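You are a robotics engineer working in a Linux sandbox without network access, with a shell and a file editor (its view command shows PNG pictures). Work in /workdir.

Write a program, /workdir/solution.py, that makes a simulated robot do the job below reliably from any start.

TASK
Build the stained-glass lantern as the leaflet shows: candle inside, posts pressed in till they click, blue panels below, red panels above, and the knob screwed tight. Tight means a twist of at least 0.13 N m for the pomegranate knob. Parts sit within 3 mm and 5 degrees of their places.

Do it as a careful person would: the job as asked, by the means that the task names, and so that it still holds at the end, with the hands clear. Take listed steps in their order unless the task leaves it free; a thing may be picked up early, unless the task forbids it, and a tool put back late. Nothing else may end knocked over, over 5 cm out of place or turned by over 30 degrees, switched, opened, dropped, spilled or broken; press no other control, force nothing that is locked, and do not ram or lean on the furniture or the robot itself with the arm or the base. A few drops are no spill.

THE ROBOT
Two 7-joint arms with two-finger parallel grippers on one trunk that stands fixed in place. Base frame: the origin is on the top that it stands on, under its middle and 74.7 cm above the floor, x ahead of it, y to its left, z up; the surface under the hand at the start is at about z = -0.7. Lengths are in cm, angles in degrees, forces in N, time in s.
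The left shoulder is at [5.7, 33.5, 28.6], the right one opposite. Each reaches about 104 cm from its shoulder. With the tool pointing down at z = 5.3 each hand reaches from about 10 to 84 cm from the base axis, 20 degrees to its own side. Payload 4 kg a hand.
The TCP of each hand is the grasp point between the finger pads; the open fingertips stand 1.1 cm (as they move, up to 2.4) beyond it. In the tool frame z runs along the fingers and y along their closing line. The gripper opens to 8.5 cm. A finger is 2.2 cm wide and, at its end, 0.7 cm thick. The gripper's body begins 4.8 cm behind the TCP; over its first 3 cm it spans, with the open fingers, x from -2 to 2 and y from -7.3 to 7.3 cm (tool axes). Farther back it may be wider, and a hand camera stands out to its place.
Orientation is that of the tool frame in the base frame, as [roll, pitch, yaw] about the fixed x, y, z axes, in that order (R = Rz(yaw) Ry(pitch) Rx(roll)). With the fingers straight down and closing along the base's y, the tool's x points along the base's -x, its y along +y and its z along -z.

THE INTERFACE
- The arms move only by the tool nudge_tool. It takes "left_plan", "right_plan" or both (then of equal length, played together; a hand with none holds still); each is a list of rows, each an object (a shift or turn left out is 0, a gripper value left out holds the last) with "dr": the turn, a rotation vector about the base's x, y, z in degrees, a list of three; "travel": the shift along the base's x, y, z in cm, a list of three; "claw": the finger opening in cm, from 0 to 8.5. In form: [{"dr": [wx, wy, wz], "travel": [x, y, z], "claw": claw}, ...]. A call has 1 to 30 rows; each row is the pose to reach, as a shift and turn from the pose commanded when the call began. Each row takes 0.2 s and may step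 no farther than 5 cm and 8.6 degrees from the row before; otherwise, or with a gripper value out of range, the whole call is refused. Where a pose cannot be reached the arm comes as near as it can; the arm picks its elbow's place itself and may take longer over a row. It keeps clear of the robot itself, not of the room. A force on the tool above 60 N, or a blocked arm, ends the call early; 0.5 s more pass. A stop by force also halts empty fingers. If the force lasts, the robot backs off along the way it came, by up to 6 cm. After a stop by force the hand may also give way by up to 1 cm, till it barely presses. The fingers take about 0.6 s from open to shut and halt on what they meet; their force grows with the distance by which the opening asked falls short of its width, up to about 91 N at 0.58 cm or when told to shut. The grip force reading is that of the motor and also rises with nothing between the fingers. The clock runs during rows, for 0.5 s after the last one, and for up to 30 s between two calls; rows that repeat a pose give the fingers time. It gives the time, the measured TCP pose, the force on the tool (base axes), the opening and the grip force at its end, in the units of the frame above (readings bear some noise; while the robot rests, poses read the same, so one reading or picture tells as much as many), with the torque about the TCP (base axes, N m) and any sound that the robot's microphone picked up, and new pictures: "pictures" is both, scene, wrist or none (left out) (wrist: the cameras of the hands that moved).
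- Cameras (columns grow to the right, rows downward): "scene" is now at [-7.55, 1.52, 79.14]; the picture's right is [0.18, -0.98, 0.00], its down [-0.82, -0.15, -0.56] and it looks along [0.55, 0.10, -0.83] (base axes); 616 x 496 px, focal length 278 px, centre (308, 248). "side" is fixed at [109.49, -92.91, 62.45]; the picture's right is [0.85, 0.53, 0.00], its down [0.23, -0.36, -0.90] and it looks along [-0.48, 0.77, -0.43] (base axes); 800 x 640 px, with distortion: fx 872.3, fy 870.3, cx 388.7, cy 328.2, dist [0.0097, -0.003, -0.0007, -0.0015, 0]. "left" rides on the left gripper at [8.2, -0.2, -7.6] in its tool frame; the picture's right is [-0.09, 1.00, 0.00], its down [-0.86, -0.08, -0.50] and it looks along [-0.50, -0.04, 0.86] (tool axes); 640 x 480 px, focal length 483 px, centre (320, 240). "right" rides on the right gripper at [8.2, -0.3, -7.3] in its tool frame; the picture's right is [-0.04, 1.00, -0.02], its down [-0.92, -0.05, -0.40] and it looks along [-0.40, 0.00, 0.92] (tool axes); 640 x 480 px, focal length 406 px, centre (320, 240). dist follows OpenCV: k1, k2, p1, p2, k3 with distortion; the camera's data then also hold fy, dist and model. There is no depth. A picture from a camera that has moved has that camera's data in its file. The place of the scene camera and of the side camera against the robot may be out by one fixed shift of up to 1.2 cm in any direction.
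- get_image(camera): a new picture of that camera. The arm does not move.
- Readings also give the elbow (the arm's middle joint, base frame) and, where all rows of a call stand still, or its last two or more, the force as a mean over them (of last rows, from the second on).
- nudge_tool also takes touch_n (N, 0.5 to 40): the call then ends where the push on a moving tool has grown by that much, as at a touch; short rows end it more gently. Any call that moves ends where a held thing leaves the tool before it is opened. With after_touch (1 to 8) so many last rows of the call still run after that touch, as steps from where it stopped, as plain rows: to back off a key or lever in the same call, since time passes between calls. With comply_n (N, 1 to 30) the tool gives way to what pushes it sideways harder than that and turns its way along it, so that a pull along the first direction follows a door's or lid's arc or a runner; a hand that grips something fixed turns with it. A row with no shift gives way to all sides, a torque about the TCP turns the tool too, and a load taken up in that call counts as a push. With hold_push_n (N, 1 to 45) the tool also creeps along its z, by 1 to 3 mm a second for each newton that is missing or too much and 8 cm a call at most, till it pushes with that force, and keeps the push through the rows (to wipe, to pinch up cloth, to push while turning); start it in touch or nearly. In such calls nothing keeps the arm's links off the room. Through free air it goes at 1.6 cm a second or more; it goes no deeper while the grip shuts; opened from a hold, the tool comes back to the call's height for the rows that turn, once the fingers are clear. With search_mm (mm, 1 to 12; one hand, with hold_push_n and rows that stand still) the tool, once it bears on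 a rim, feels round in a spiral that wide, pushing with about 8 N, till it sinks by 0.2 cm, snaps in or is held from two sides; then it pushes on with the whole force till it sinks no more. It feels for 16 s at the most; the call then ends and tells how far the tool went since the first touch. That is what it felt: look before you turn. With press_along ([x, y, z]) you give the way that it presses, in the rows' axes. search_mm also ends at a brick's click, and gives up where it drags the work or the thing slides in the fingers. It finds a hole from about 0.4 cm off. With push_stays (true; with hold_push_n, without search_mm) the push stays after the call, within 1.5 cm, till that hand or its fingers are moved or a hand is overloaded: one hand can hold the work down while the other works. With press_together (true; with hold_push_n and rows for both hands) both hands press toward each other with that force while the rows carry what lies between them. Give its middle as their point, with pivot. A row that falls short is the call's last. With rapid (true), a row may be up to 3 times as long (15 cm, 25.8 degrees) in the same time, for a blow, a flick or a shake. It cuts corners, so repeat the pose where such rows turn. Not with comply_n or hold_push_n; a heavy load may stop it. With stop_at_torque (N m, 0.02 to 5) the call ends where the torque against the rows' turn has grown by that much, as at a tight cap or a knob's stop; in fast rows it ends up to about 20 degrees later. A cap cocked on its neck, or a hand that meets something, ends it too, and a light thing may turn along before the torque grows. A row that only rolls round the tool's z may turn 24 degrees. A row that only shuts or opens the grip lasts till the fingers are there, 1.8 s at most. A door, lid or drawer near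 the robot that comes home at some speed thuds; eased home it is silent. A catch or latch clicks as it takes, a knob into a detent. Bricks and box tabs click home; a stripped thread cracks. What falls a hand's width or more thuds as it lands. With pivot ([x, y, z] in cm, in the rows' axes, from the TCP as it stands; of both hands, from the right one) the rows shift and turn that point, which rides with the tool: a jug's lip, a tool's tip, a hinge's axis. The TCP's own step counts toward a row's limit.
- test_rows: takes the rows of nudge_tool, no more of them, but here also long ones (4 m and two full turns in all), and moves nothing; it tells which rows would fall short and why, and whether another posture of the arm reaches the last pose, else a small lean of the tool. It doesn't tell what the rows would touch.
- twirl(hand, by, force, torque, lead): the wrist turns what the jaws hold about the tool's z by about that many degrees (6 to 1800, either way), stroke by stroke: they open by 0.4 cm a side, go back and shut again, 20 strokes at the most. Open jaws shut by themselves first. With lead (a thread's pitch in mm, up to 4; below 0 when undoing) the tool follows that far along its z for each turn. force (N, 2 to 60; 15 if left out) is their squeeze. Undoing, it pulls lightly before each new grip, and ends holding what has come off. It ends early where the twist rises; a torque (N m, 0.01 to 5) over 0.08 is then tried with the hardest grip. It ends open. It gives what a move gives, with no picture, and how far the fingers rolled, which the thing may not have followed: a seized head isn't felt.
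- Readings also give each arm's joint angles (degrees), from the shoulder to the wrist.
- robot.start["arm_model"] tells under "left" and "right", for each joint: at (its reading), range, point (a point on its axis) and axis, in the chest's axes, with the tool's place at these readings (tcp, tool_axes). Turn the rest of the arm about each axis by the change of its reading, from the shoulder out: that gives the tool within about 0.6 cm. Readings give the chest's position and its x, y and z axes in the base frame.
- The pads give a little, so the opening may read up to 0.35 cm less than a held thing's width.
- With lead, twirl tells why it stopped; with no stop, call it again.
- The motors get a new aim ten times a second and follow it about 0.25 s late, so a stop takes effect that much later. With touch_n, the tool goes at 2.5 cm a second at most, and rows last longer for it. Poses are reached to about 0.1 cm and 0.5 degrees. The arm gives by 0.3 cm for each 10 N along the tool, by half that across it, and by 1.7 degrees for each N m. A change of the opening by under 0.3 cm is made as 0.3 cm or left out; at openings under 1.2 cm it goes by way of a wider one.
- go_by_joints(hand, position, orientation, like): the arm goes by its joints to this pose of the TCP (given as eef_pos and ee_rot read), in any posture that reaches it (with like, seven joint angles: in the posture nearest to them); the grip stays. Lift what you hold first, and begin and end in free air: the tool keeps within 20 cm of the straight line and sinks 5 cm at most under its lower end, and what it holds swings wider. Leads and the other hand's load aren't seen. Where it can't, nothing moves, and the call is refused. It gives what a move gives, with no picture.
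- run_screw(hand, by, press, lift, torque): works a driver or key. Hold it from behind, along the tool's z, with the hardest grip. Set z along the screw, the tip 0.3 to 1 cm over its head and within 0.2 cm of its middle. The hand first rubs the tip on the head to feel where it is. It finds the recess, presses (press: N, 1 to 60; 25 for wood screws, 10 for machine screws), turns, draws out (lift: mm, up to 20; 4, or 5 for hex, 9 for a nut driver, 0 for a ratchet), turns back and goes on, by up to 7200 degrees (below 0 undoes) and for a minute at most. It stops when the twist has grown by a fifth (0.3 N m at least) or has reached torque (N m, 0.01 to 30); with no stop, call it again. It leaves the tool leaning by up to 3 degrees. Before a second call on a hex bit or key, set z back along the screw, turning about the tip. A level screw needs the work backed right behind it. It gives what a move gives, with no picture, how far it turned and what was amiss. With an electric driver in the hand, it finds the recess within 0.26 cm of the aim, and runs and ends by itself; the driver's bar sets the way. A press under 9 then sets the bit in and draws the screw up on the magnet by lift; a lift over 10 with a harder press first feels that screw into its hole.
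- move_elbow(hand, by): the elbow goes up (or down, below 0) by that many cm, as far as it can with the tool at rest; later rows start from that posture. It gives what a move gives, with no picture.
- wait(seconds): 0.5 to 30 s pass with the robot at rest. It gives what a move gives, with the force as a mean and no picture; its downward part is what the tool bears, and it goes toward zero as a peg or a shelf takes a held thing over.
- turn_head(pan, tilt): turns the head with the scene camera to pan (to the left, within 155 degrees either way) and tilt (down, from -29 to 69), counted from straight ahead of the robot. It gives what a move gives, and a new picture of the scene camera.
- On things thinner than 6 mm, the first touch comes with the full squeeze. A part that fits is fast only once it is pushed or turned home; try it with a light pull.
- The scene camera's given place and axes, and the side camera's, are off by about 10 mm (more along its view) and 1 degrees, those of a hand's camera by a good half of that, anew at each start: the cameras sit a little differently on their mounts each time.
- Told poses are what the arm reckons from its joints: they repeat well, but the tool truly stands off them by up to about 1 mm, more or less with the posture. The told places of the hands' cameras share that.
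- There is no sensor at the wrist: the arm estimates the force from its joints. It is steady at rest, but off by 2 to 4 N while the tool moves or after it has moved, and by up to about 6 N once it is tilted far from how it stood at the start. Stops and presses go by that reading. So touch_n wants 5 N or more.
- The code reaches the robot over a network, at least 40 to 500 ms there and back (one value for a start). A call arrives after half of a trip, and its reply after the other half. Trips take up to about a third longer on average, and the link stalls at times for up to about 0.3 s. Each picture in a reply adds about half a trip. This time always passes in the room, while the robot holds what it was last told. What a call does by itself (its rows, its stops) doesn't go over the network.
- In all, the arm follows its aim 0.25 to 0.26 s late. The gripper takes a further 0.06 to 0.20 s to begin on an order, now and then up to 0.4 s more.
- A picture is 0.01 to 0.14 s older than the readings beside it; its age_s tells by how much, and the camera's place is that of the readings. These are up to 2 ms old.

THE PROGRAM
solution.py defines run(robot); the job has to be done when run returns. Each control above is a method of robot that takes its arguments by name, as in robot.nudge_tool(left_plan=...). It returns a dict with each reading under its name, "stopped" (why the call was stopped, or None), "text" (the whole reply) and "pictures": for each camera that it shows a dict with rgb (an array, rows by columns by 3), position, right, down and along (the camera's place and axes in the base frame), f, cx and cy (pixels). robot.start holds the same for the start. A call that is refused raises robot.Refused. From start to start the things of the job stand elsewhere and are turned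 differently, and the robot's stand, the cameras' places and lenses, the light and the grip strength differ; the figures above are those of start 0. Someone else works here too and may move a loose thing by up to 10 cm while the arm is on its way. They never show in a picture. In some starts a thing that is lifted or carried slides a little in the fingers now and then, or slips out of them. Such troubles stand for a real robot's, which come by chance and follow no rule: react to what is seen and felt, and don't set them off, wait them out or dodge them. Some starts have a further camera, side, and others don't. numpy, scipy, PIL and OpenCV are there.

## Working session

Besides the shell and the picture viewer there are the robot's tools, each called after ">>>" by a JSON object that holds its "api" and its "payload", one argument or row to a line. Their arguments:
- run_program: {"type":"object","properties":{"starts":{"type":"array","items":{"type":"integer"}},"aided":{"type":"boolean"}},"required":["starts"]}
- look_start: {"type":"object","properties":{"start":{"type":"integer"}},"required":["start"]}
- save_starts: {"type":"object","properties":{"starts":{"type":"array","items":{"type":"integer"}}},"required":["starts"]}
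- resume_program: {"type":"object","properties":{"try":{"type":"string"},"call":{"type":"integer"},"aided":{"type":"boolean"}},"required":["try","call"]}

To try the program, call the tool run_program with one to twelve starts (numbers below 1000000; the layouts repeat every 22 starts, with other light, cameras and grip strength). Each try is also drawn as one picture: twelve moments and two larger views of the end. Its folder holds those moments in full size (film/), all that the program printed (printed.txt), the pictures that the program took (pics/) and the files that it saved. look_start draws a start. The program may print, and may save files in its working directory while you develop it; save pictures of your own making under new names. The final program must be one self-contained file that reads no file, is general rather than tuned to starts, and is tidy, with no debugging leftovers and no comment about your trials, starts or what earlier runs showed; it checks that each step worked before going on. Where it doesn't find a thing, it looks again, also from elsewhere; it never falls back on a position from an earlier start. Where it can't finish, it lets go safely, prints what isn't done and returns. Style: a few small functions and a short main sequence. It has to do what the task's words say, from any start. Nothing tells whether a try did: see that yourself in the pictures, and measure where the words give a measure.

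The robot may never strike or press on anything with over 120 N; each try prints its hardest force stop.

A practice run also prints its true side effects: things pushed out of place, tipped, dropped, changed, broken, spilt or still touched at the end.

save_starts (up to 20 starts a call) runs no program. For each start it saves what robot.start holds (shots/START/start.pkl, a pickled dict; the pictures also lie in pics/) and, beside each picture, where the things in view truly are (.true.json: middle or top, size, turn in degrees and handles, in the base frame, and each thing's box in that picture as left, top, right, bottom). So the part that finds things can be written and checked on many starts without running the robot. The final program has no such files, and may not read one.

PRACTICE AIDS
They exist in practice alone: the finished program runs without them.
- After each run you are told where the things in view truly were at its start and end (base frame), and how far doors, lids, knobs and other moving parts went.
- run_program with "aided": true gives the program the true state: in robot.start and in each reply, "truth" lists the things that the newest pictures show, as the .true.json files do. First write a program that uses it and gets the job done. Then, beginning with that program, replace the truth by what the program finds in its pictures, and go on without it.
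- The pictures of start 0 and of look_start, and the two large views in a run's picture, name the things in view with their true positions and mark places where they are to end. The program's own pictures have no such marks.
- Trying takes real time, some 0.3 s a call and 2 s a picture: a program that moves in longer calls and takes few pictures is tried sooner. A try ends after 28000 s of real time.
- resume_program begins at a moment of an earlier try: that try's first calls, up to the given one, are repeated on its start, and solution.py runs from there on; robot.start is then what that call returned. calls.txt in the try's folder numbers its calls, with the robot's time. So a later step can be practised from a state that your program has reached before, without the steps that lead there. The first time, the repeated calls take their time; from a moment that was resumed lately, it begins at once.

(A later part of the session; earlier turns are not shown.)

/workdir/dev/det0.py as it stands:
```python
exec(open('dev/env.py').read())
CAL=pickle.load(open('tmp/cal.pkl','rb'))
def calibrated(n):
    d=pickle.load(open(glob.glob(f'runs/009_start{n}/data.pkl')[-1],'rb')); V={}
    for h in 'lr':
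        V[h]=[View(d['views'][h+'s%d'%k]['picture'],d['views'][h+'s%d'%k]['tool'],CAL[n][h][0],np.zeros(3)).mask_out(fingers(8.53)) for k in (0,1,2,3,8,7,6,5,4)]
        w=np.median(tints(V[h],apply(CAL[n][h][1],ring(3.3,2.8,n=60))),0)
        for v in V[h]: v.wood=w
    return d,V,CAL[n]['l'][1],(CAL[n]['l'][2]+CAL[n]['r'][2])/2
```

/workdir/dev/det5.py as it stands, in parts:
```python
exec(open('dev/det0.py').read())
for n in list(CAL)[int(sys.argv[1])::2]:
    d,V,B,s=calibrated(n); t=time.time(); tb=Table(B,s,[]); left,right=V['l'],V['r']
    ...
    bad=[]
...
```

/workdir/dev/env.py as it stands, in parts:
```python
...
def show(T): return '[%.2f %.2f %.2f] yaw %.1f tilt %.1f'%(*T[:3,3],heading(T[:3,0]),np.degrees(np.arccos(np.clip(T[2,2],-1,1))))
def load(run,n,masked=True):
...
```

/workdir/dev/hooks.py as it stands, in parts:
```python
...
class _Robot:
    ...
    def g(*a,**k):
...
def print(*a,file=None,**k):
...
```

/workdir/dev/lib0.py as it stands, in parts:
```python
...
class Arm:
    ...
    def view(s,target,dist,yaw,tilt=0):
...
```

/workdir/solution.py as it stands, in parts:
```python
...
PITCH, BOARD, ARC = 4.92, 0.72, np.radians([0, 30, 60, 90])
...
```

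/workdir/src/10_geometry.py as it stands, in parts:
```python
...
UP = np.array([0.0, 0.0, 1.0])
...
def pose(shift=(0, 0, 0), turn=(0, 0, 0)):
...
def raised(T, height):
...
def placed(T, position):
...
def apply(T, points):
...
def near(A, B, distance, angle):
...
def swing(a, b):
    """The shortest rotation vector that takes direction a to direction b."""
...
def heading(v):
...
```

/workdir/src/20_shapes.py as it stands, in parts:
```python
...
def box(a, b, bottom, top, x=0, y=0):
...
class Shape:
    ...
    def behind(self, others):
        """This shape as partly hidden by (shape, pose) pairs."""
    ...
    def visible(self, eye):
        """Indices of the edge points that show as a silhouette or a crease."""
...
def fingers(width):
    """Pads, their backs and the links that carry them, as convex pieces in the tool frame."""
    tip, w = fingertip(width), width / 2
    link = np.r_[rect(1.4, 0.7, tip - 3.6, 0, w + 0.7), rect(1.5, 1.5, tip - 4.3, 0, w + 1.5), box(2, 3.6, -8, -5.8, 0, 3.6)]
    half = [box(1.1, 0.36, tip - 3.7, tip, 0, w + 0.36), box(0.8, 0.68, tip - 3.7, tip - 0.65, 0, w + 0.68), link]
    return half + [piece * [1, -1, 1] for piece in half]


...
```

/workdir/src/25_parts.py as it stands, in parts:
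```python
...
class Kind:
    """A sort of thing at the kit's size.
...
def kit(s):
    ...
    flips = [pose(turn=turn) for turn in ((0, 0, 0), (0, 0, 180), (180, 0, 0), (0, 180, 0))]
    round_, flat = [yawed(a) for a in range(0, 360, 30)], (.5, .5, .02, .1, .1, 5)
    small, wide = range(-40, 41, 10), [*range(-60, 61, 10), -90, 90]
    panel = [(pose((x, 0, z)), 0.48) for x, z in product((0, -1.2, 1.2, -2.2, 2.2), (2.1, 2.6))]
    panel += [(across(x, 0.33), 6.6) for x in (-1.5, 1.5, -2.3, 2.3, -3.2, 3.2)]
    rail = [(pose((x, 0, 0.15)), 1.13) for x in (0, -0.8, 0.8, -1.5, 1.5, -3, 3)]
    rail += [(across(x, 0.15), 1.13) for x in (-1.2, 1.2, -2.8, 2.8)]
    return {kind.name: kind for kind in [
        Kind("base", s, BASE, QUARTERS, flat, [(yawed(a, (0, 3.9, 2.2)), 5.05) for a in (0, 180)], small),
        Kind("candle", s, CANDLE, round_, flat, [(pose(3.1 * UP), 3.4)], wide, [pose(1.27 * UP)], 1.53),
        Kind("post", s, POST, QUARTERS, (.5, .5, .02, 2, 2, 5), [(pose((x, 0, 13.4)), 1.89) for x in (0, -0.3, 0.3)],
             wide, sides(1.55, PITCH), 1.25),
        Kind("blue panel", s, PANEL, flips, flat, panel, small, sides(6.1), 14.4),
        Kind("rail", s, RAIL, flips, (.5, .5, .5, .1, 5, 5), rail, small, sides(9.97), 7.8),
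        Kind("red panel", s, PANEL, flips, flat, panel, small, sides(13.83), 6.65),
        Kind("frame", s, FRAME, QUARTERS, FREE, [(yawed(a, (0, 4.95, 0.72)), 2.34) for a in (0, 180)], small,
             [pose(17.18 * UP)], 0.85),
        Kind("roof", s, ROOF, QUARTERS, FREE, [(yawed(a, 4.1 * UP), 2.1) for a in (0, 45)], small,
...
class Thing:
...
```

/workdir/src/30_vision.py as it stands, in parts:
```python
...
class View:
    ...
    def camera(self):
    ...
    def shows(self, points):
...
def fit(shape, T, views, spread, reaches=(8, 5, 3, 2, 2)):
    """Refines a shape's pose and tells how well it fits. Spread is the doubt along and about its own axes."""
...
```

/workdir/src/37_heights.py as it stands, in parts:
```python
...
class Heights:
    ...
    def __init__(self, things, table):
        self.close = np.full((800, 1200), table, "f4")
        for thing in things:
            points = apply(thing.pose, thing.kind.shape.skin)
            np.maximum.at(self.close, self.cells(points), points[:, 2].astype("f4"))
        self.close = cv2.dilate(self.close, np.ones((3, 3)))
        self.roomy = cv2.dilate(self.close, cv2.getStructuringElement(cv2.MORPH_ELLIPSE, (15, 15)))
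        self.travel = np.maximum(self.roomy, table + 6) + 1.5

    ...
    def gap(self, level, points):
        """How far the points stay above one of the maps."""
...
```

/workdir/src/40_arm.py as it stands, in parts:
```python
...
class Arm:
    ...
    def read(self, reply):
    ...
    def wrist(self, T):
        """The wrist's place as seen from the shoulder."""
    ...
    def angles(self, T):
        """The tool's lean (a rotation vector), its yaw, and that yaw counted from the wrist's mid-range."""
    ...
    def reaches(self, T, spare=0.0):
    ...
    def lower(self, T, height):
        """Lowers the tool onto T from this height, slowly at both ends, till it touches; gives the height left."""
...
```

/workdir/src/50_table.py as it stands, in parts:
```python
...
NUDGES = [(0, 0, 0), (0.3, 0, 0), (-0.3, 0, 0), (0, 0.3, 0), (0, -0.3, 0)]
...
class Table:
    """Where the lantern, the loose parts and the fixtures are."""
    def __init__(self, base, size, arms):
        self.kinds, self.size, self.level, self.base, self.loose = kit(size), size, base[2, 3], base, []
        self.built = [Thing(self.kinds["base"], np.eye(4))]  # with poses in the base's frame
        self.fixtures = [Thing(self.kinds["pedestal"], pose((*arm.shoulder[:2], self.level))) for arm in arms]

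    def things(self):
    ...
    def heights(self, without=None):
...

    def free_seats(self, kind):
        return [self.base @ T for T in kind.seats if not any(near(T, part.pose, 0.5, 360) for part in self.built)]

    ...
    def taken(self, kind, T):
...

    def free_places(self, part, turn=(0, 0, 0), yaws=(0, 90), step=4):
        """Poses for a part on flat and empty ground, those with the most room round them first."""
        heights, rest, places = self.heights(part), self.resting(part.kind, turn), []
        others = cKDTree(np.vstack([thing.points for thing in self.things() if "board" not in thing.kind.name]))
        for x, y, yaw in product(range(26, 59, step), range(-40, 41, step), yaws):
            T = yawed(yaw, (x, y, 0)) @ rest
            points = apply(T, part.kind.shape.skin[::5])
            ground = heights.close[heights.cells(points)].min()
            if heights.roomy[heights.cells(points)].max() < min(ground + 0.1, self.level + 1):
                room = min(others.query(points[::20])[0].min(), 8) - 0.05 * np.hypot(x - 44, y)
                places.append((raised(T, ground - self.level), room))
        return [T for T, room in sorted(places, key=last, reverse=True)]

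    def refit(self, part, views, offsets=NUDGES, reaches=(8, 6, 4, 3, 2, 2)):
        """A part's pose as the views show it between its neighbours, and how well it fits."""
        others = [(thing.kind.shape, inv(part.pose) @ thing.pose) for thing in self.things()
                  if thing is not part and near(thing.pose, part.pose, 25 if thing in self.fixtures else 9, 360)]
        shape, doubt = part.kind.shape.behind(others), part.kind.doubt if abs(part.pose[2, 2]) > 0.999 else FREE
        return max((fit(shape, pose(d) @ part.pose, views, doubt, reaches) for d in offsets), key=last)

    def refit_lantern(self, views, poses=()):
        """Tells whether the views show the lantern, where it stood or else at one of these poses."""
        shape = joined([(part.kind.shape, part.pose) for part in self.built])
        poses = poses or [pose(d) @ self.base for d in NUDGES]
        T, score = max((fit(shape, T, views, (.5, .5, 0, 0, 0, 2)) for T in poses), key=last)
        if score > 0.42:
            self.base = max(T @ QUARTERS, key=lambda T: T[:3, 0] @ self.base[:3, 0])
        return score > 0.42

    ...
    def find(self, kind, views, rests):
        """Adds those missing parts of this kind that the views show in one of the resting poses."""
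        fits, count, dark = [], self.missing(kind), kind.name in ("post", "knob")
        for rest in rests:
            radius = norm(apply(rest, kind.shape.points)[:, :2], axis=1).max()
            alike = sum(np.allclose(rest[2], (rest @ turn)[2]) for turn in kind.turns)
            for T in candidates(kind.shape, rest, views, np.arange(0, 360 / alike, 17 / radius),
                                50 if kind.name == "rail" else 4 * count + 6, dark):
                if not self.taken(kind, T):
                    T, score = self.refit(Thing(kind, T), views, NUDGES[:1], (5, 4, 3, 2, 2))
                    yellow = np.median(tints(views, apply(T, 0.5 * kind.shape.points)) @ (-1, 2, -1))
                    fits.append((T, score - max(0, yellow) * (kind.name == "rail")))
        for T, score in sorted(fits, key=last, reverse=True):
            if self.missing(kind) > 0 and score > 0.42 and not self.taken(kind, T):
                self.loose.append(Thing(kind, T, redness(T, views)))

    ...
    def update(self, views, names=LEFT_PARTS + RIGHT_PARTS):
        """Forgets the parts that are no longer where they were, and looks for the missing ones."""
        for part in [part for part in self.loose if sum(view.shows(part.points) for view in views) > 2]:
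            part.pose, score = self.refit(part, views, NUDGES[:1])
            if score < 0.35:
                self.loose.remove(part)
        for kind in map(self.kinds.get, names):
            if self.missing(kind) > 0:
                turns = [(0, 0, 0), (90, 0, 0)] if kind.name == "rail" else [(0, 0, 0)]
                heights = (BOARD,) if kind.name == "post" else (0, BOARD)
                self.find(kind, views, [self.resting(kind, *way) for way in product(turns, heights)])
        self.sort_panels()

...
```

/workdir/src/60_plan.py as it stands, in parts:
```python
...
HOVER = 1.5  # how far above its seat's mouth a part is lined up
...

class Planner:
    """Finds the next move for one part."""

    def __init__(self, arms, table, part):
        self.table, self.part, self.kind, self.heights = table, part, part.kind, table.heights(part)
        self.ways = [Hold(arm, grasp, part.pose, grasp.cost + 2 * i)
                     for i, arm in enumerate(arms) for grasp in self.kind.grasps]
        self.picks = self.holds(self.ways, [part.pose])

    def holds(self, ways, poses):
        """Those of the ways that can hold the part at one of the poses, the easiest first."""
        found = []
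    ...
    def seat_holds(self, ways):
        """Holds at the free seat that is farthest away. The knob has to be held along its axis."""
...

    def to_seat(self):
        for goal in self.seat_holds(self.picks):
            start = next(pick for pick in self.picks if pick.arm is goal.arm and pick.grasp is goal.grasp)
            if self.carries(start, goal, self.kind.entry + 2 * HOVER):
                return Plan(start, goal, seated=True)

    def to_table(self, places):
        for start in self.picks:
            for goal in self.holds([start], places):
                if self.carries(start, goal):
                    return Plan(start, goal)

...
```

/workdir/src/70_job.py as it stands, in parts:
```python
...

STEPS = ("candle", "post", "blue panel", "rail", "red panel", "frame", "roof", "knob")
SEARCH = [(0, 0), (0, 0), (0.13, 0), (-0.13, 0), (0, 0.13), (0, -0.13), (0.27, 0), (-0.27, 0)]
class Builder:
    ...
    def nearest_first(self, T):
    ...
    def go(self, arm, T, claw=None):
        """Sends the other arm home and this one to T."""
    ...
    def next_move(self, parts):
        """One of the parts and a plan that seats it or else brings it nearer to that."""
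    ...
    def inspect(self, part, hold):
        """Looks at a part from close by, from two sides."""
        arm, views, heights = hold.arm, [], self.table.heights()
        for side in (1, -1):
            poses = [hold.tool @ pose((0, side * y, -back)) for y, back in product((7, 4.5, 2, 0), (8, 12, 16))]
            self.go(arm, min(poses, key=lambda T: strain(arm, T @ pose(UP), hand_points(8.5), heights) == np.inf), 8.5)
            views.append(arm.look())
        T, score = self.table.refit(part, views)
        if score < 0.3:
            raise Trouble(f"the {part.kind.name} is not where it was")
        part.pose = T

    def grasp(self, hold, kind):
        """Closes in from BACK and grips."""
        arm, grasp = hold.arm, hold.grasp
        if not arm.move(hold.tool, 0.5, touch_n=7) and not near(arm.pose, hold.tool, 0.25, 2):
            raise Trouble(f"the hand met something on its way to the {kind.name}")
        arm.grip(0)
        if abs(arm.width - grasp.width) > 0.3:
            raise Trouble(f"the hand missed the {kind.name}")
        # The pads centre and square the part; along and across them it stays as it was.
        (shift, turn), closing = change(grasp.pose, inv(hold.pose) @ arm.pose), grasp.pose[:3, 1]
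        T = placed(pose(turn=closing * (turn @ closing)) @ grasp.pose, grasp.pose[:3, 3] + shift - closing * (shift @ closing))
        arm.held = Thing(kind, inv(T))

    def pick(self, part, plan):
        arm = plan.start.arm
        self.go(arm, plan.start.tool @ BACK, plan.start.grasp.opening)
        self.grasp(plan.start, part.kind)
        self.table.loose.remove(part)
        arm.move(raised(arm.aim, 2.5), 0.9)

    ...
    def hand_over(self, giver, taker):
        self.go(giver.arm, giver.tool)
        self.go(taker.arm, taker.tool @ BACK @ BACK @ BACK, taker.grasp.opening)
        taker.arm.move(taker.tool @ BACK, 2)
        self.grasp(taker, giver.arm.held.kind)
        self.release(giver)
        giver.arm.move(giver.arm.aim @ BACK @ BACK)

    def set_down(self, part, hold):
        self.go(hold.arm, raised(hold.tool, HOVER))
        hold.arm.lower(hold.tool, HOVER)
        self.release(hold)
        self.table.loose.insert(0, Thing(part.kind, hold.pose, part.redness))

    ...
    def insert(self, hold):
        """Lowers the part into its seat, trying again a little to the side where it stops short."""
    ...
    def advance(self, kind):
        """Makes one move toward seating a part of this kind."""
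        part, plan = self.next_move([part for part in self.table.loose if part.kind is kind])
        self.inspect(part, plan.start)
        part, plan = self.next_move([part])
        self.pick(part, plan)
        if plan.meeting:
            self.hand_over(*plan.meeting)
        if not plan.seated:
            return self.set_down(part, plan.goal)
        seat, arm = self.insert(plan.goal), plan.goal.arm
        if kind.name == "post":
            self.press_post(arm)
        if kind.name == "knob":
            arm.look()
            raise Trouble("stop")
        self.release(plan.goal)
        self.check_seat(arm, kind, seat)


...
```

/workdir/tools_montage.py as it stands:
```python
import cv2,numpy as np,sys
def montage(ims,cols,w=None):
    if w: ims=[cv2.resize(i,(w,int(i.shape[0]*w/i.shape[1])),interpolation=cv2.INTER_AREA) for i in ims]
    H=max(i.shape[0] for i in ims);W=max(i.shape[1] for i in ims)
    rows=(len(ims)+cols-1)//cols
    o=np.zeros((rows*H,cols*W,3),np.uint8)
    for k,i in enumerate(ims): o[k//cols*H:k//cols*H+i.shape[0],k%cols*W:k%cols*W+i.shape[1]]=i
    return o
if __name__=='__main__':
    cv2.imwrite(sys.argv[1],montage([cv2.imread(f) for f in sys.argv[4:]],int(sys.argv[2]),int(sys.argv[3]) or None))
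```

View /workdir/tmp/a.jpg

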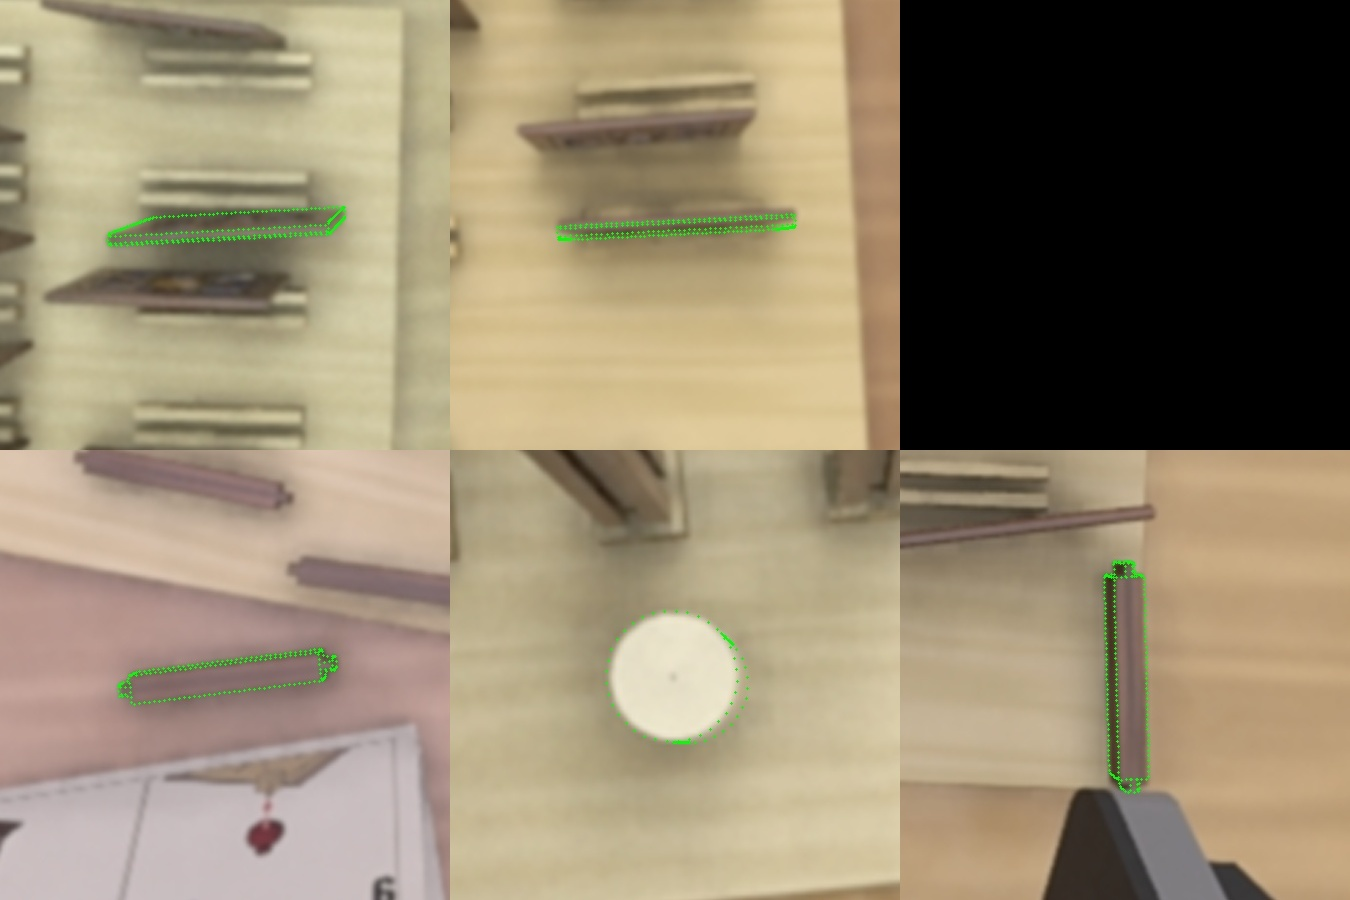

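```bash
cd /workdir && python - <<'EOF'
s=open('src/50_table.py').read()
a=s.index('    def refit(self'); b=s.index('    def refit_lantern')
s=s[:a]+'''    def screened(self, part):
        """A part's shape as its neighbours hide it."""
        return part.kind.shape.behind([(thing.kind.shape, inv(part.pose) @ thing.pose) for thing in self.things()
                                       if thing is not part and near(thing.pose, part.pose, 35 if thing in self.fixtures else 9, 360)])

    def in_sight(self, part, views):
        """How many of the views show most of the part."""
        shape, points = self.screened(part), part.kind.shape.points
        eyes = [(view, apply(inv(part.pose), view.camera[:3, 3])) for view in views if view.shows(part.points)]
        return sum(len(shape.visible(eye)) > 0.55 * len(part.kind.shape.visible(eye)) for view, eye in eyes)

    def refit(self, part, views, poses=(), reaches=(5, 4, 3, 2, 2)):
        """A part's pose as the views show it, starting from its own or from these poses, and how well it fits."""
        shape, doubt = self.screened(part), part.kind.doubt if abs(part.pose[2, 2]) > 0.999 else FREE
        return max((fit(shape, T, views, doubt, reaches) for T in poses or [part.pose]), key=last)

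'''+s[b:]
s=s.replace('''        shape, points = self.screened(part), part.kind.shape.points
        eyes = [(view, apply(inv(part.pose), view.camera[:3, 3])) for view in views if view.shows(part.points)]
        return sum(len(shape.visible(eye)) > 0.55 * len(part.kind.shape.visible(eye)) for view, eye in eyes)
''','''        shape = self.screened(part)
        eyes = [apply(inv(part.pose), view.camera[:3, 3]) for view in views if view.shows(part.points)]
        return sum(len(shape.visible(eye)) > 0.55 * len(part.kind.shape.visible(eye)) for eye in eyes)
''')
s=s.replace('''                if not self.taken(kind, T):
                    T, score = self.refit(Thing(kind, T), views, NUDGES[:1], (5, 4, 3, 2, 2))''','''                if not self.taken(kind, T) and self.in_sight(Thing(kind, T), views) > 1:
                    T, score = self.refit(Thing(kind, T), views)''')
s=s.replace('''if sum(view.shows(part.points) for view in views) > 2]:
            part.pose, score = self.refit(part, views, NUDGES[:1])''','''if self.in_sight(part, views) > 2]:
            part.pose, score = self.refit(part, views)''')
open('src/50_table.py','w').write(s)
s=open('src/70_job.py').read()
s=s.replace('''        T, score = self.table.refit(part, views)
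        if score''','''        poses = [pose(d) @ part.pose for d in NUDGES + [BOARD * UP, -BOARD * UP]]
        if part.kind.name == "rail":
            poses += [T @ pose(turn=(90, 0, 0)) for T in poses]
        T, score = self.table.refit(part, views, poses, (8, 6, 4, 3, 2, 2))
        if score''')
open('src/70_job.py','w').write(s)
EOF
export OMP_NUM_THREADS=1 OPENBLAS_NUM_THREADS=1; python dev/det5.py 0 & python dev/det5.py 1; wait
```

```text
24 20 [[18.1, -1.9], [48.0, 30.1], [51.8, -24.6]] 38s [('cross rail', 8, 'rail', '0.25', 87, '0.11')]
28 20 [[26.5, -20.2], [53.6, 19.1], [57.0, -36.9]] 38s 
35 20 [[24.1, 7.0], [56.1, 31.6], [61.4, -27.0]] 39s 
38 20 [[18.2, -1.9], [44.4, 36.4], [52.6, -19.5]] 40s 
41 19 [[23.5, -4.8], [56.6, 11.6], [52.7, -44.3]] 39s [('blue lattice panel', 0, 'blue panel', '7.18', 0, '0.09'), ('cross rail', 0, 'blue panel', '2.18', 0, '-0.63'), ('lantern roof', 0, 'roof', '0.06', 0, '0.27')]
23 20 [[30.3, -20.0], [54.4, 13.9], [52.1, -42.7]] 36s [('cross rail', 90, 'rail', '0.07', 84, '-0.08')]
27 20 [[20.7, -3.7], [49.9, 23.5], [50.5, -35.9]] 38s [('cross rail', 0, 'rail', '0.11', 1, '-0.28')]
32 20 [[23.1, 3.9], [54.5, 28.4], [59.8, -26.0]] 41s [('lantern roof', 6, 'roof', '0.52', 7, '0.27')]
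36 20 [[24.2, 7.4], [54.5, 30.2], [60.8, -27.9]] 41s 
39 20 [[20.6, 8.2], [46.4, 28.8], [55.6, -27.6]] 41s [('cross rail', 90, 'rail', '0.10', 86, '-0.00')]
43 20 [[21.8, -4.2], [57.9, 17.6], [52.6, -39.2]] 39s 
```

```bash
cd /workdir && python - <<'EOF'
s=open('src/25_parts.py').read()
s=s.replace("for a in (0, 180)], small),\n        Kind(\"candle\"","for a in (0, 180)], small, [pose()]),\n        Kind(\"candle\"")
open('src/25_parts.py','w').write(s)
s=open('src/50_table.py').read()
s=s.replace('''        self.kinds, self.size, self.level, self.base, self.loose = kit(size), size, base[2, 3], base, []
        self.built = [Thing(self.kinds["base"], np.eye(4))]  # with poses in the base's frame
''','''        self.kinds, self.size, self.level, self.base = kit(size), size, base[2, 3], base
        self.loose, self.built = [Thing(self.kinds["base"], base)], []  # built parts have poses in the base's frame
''')
s=s.replace('''for thing in self.things() if "board" not in thing.kind.name]))''','''for thing in self.things()
                                    if thing is not part and "board" not in thing.kind.name]))''')
open('src/50_table.py','w').write(s)
s=open('src/60_plan.py').read()
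s=s.replace('''    def to_table(self''','''    def to_building_site(self):
        """Takes the base to where both arms can work on it."""
        yaw = heading(self.part.pose[:3, 0])
        places = self.table.free_places(self.part, yaws=yaw + np.arange(-45, 45, 15), step=2)
        places = [T for T in places if remoteness(self.arms, T) < REACH - 2]
        return self.to_table(places[:40])

    def to_table(self''')
s=s.replace("self.table, self.part, self.kind, self.heights = table, part,","self.arms, self.table, self.part, self.kind, self.heights = arms, table, part,")
s=s.replace('''class Planner:''','''def remoteness(arms, T):
    """How far a place is from the shoulders. The left arm's parts allow its hand to lean, so it reaches farther."""
    return max(norm((T[:3, 3] - arm.shoulder)[:2]) - 10 * (arm.name == "left") for arm in arms)


class Planner:''')
s=s.replace('''BACK = ''','''REACH = 60  # the greatest remoteness at which the lantern can be built
BACK = ''')
s=s.replace('''    def to_seat(self):
''','''    def to_seat(self):
        if self.kind.name == "base":
            return self.to_building_site()
''')
open('src/60_plan.py','w').write(s)
s=open('src/70_job.py').read()
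s=s.replace('''        part, plan = self.next_move([part for part in self.table.loose if part.kind is kind])
''','''        parts = [part for part in self.table.loose if part.kind is kind]
        if kind.name == "base" and parts and remoteness(self.arms, parts[0].pose) < REACH:
            return self.table.build_on(parts[0])
        part, plan = self.next_move(parts)
''').replace('STEPS = ("candle"','STEPS = ("base", "candle"')
open('src/70_job.py','w').write(s)
s=open('src/50_table.py').read()
s=s.replace('''    def free_seats''','''    def build_on(self, base):
        self.loose.remove(base)
        self.base, self.built = base.pose, [Thing(base.kind, np.eye(4))]

    def free_seats''')
open('src/50_table.py','w').write(s)
EOF
cat > dev/plan0.py <<'EOF'
exec(open('dev/env.py').read())
def setup(n):
    class Rb: start=pickle.load(open(f'runs/009_start{n}/data.pkl','rb'))['start']
    b=Builder(Rb); B,s,loose,fix=pickle.load(open(f'tmp/stock{n}.pkl','rb')); t=b.table=Table(B,s,b.arms)
    t.loose+=[Thing(t.kinds[k],T) for k,T in loose if k!='base']; t.fixtures+=[Thing(t.kinds[k],T) for k,T in fix]; return b,t
def simulate(b):
    t=b.table; out=[]
    for kind in map(t.kinds.get,STEPS):
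        for i in range(10):
            parts=[p for p in t.loose if p.kind is kind]
            if not parts or not t.free_seats(kind): break
            if kind.name=='base' and remoteness(b.arms,parts[0].pose)<REACH: t.build_on(parts[0]); continue
            t0=time.time()
            try: part,p=b.next_move(parts)
            except Trouble:
                out.append('FAIL(%s %s %.0fs)'%(kind.name,show(parts[0].pose),time.time()-t0)); t.loose.remove(parts[0]); t.built.append(Thing(kind,inv(t.base)@t.free_seats(kind)[0])); continue
            t.loose.remove(part); g=p.start.grasp; lean=np.degrees(np.arccos(-g.pose[2,2]))
            if p.seated: t.built.append(Thing(kind,inv(t.base)@p.goal.pose)); out.append(p.start.arm.name[0]+('%.0f'%lean if lean>1 else ''))
            else: t.loose.insert(0,Thing(part.kind,p.goal.pose)); out.append('%s(%s %s %s->%s %.0fs)'%('HAND' if p.meeting else 'relay',p.start.arm.name[0],part.kind.name,part.pose[:2,3].round(),p.goal.pose[:2,3].round(),time.time()-t0))
    return ' '.join(out)
if __name__=='__main__':
    for n in sys.argv[1:]:
        b,t=setup(int(n)); t0=time.time(); print(n,simulate(b),'%.0fs'%(time.time()-t0))
EOF
export OMP_NUM_THREADS=1 OPENBLAS_NUM_THREADS=1; python dev/plan0.py 23 24 27 28 32 35 & python dev/plan0.py 36 38 39 41 43; wait
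```

```text
36 relay(l base [65.  4.]->[48. -2.] 2s) l l l l l r r r r r r r r10 r r r r l l l 8s
38 relay(l base [54.  8.]->[46.  8.] 2s) l l l l l r r r r r r r r r10 r10 r r l l l 10s
39 l10 l l l l r r r r l r r HAND(r rail [ 49. -43.]->[ 34. -20.] 1s) r r r r r l l l 8s
41 l30 l20 l10 l10 l r r r r r r r r r r r l l r 6s
43 l l10 l l l r r r r r r r relay(r rail [ 20. -41.]->[38. 12.] 1s) l r r r r l l10 l 7s
23 l30 l20 l20 l l r r r r r r HAND(r rail [ 34. -59.]->[30. 12.] 1s) l FAIL(rail [37.86 -34.53 0.92] yaw 89.6 tilt 96.3 0s) r r r r l10 l20 r 8s
24 l l10 l l l r r r r r r HAND(r rail [ 34. -21.]->[34.  0.] 3s) l FAIL(rail [22.77 -32.30 0.50] yaw 175.6 tilt 0.2 1s) r r r r l l l 10s
27 l l10 l10 l10 l r r r r r r relay(r rail [ 23. -35.]->[38.  0.] 1s) l10 FAIL(rail [25.00 -47.03 0.26] yaw 98.1 tilt 0.5 1s) r r r r l10 l20 relay(l knob [42. 39.]->[38.  0.] 2s) r 10s
28 l10 l30 l10 l10 l r r r r r r r r r r r r l10 l20 r 6s
32 l l l l l r r r r r r r relay(r rail [ 54. -15.]->[ 38. -24.] 1s) r r r r r l l l 7s
35 relay(l base [55.  3.]->[48.  4.] 2s) l30 l l l l r r r r r r r10 r r r r r l l l 8s
```

```bash
cd /workdir && cat > dev/plan1.py <<'EOF'
__name__='x'; exec(open('dev/plan0.py').read())
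from collections import Counter
ims=[]
for n,xy in ((23,(37.9,-34.5)),(24,(22.8,-32.3)),(27,(25,-47))):
    b,t=setup(n); p=min(t.loose,key=lambda p:norm(p.pose[:2,3]-xy)); t.loose=[x for x in t.loose if x is p or x.kind.name in ('red panel','base')]
    P=Planner(b.nearest_first(p.pose),t,p); print(n,len(P.picks),[(show(h.grasp.pose),round(h.cost,1)) for h in P.picks[:3]],len(P.seat_holds(P.picks)))
    a=b.arms[1]; C=Counter()
    for g in p.kind.grasps:
        for T in p.pose@p.kind.turns:
            T=T@g.pose
            if T[2,2]<-.5: C[(a.reaches(T),a.reaches(T@BACK),P.heights.gap(P.heights.close,apply(T,g.hand))>.02)]+=1
    print(C)
    if P.picks:
        T=P.picks[0].tool; print([a.reaches(raised(T,h),-.3) for h in range(0,40,4)],a.angles(T),norm(a.wrist(T)))
    h=t.heights().close; ims.append(cv2.applyColorMap((np.sqrt((h-t.level).clip(0,16))*63).astype('u1'),cv2.COLORMAP_TURBO)[100:650,150:750][::-1,::-1])
cv2.imwrite('tmp/a.jpg',np.hstack(ims))
EOF
export OMP_NUM_THREADS=1 OPENBLAS_NUM_THREADS=1; python dev/plan1.py | sed 's/np\.//g'
```

```text
23 0 [] 0
Counter({(True_, True_, False_): 144})
24 0 [] 0
Counter({(False, False, False_): 188, (True_, True_, False_): 42, (False, False, True_): 16, (False, True_, False_): 6})
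27 0 [] 0
Counter({(False, False, False_): 136, (True_, True_, False_): 100, (False, True_, False_): 8, (True_, False_, False_): 8})
```

View /workdir/tmp/a.jpg

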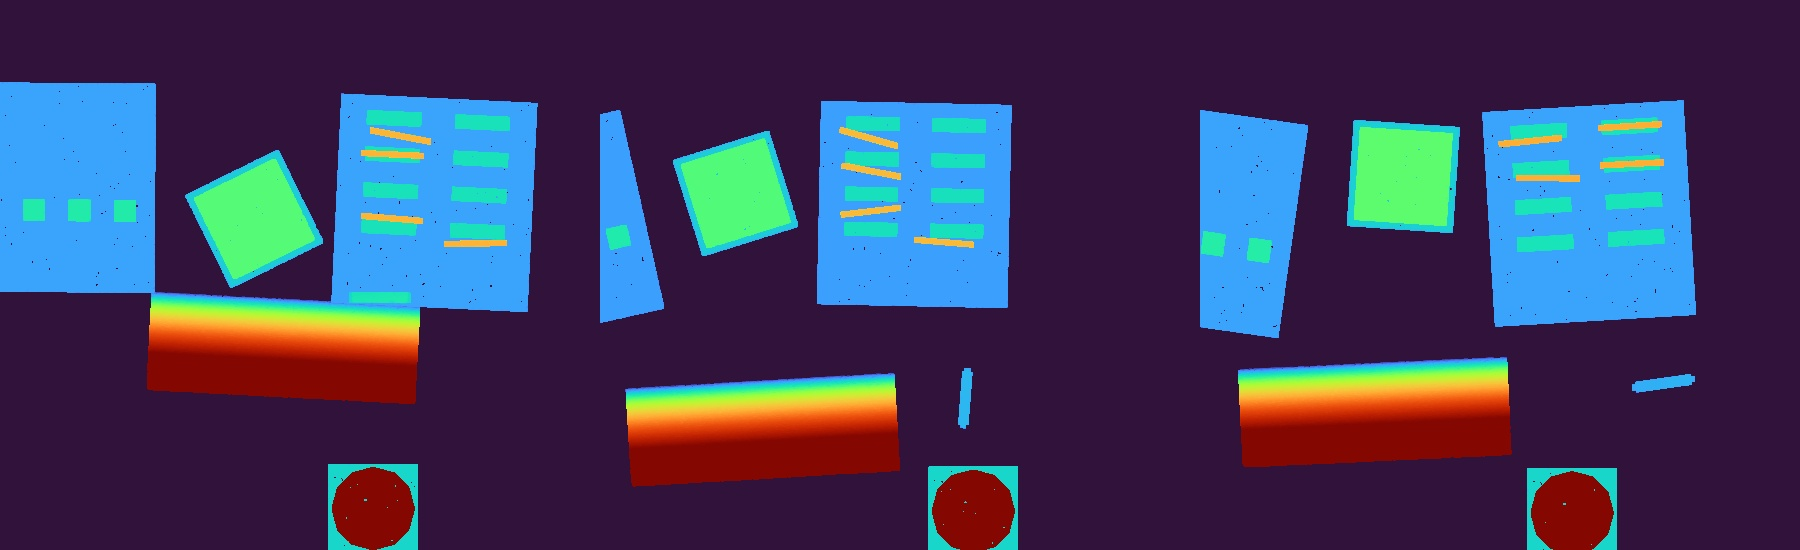

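```bash
cd /workdir && python - <<'EOF'
s=open('src/37_heights.py').read()
s=s.replace("self.close = cv2.dilate(self.close, np.ones((3, 3)))","self.close = cv2.erode(cv2.dilate(self.close, np.ones((7, 7))), np.ones((5, 5)))")
open('src/37_heights.py','w').write(s)
s=open('src/50_table.py').read()
s=s.replace('''        return max((fit(shape, T, views, doubt, reaches) for T in poses or [part.pose]), key=last)
''','''        T, score = max((fit(shape, T, views, doubt, reaches) for T in poses or [part.pose]), key=last)
        return self.settled(part.kind, T), score
''')
s=s.replace('''    def free_places''','''    def settled(self, kind, T):
        """A pose that is almost level made level, and one almost on the table or a board put onto it."""
        axis = max(np.r_[T[:3, :3].T, -T[:3, :3].T], key=last)
        if axis[2] > 0.999:
            T = placed(pose(turn=swing(axis, UP)) @ T, T[:3, 3])
        gaps = self.level + np.array([0, BOARD * self.size]) - apply(T, kind.shape.points)[:, 2].min()
        return raised(T, sum(gap for gap in gaps if -0.15 < gap < 0.35))

    def free_places''')
s=s.replace("- 0.05 * np.hypot(x - 44, y)","- 0.05 * norm((T - part.pose)[:2, 3])")
open('src/50_table.py','w').write(s)
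s=open('src/60_plan.py').read()
s=s.replace('''        self.picks = self.holds(self.ways, [part.pose])
''','''        self.picks = self.holds(self.ways, [part.pose])
        if not self.picks and self.kind.name == "rail":  # a rail also turns to meet pads that come a little askew
            self.picks = self.holds(self.ways, [raised(part.pose, 0.25) @ pose(turn=(a, 0, 0)) for a in (10, -10)])
''')
open('src/60_plan.py','w').write(s)
s=open('src/20_shapes.py').read()
s=s.replace("box(2, 3.6, -8, -5.8, 0, 3.6)]","box(2, 3.2 + w / 9, -8, -5.8, 0, 3.2 + w / 9)]")
open('src/20_shapes.py','w').write(s)
s=open('src/70_job.py').read()
s=s.replace("def grasp(self, hold, kind):","def grasp(self, hold, part):").replace("arm, grasp = hold.arm, hold.grasp\n","arm, grasp, kind = hold.arm, hold.grasp, part.kind\n").replace("inv(hold.pose) @ arm.pose","inv(placed(hold.pose, part.pose[:3, 3])) @ arm.pose")
s=s.replace("self.grasp(plan.start, part.kind)","self.grasp(plan.start, part)").replace("self.grasp(taker, giver.arm.held.kind)","self.grasp(taker, Thing(giver.arm.held.kind, taker.pose))")
s=s.replace("self.go(giver.arm, giver.tool)","self.go(giver.arm, giver.pose @ inv(giver.arm.held.pose))")
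s=s.replace('''        self.go(hold.arm, raised(hold.tool, HOVER))
        hold.arm.lower(hold.tool, HOVER)''','''        T = hold.pose @ inv(hold.arm.held.pose)
        self.go(hold.arm, raised(T, HOVER))
        hold.arm.lower(T, HOVER)''')
open('src/70_job.py','w').write(s)
s=open('dev/plan0.py').read()
s=s.replace("[Thing(t.kinds[k],T) for k,T in loose","[Thing(t.kinds[k],t.settled(t.kinds[k],T)) for k,T in loose")
open('dev/plan0.py','w').write(s)
EOF
export OMP_NUM_THREADS=1 OPENBLAS_NUM_THREADS=1; python dev/plan0.py 23 24 27 28 32 35 & python dev/plan0.py 36 38 39 41 43; wait
```

```text
36 relay(l base [65.  4.]->[54. -2.] 1s) l l10 l l l r r r r r r r r10 r10 r r r l l10 l 8s
38 relay(l base [54.  8.]->[46.  8.] 2s) l l l l l r r r r r r r r r10 r10 r r l l l 10s
39 l10 l l l l r r r r l r r HAND(r rail [ 49. -43.]->[ 34. -24.] 1s) r r r r r l l l 8s
41 l30 l20 l10 l10 l r r r r r r10 r r r r r l l r 7s
43 l l10 l l l r r r r r r r relay(r rail [ 20. -41.]->[ 34. -40.] 1s) r r r r r l l10 l 7s
23 l40 l20 l20 l l r r r r r r HAND(r rail [ 34. -59.]->[30. 12.] 1s) l HAND(r rail [ 38. -35.]->[30. 12.] 1s) l r r r r l10 l20 r 9s
24 l l10 l l l r r r r r20 r r HAND(r rail [ 34. -21.]->[ 38. -20.] 2s) r r r r r l l l 9s
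27 l l10 l10 l10 l r r r r r r10 r relay(r rail [ 23. -35.]->[ 30. -40.] 1s) r r r r r l10 l20 relay(l knob [42. 39.]->[42. 24.] 2s) r 9s
28 l10 l30 l10 l10 l r r r r r r r r r r r r l10 l20 r 6s
32 l l l l l r r r r r r r relay(r rail [ 54. -15.]->[ 38. -24.] 1s) r r r r r l l l 7s
35 relay(l base [55.  3.]->[52.  0.] 2s) l30 l10 l l l r r r r r r r10 r r r r r l l l 7s
```

```bash
cd /workdir && ls src dev runs | head -100 && wc -l src/* dev/hooks.py && cat build.sh
```

```text
dev:
cal0.py
cal1.py
cal2.py
cal3.py
cal4.py
col.py
collect.py
det0.py
det1.py
det2.py
det3.py
det4.py
det5.py
det6.py
env.py
ex1.py
ex2.py
ex3.py
ex4.py
fing0.py
geo0.py
geo1.py
hooks.py
layouts.py
lib0.py
m_panel.py
m_post.py
m_rail.py
modelfit.py
models_old.py
plan0.py
plan1.py
t1.py
vis0.py

runs:
003_start0
004_start0
005_start0
006_start0
007_start0
008_start1
008_start14
009_start23
009_start24
009_start27
009_start28
009_start30
009_start32
009_start35
009_start36
009_start38
009_start39
009_start41
009_start43
010_start24
011_start24
011_start32

src:
10_geometry.py
20_shapes.py
25_parts.py
30_vision.py
35_find.py
37_heights.py
40_arm.py
45_calibrate.py
50_table.py
60_plan.py
70_job.py
   78 src/10_geometry.py
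  119 src/20_shapes.py
  107 src/25_parts.py
  103 src/30_vision.py
   61 src/35_find.py
   23 src/37_heights.py
  118 src/40_arm.py
   77 src/45_calibrate.py
  137 src/50_table.py
  127 src/60_plan.py
  177 src/70_job.py
  106 dev/hooks.py
 1233 total
#!/bin/sh
cd /workdir; cat src/[0-9]*.py dev/hooks.py $1 > solution.py; python -m py_compile solution.py
```

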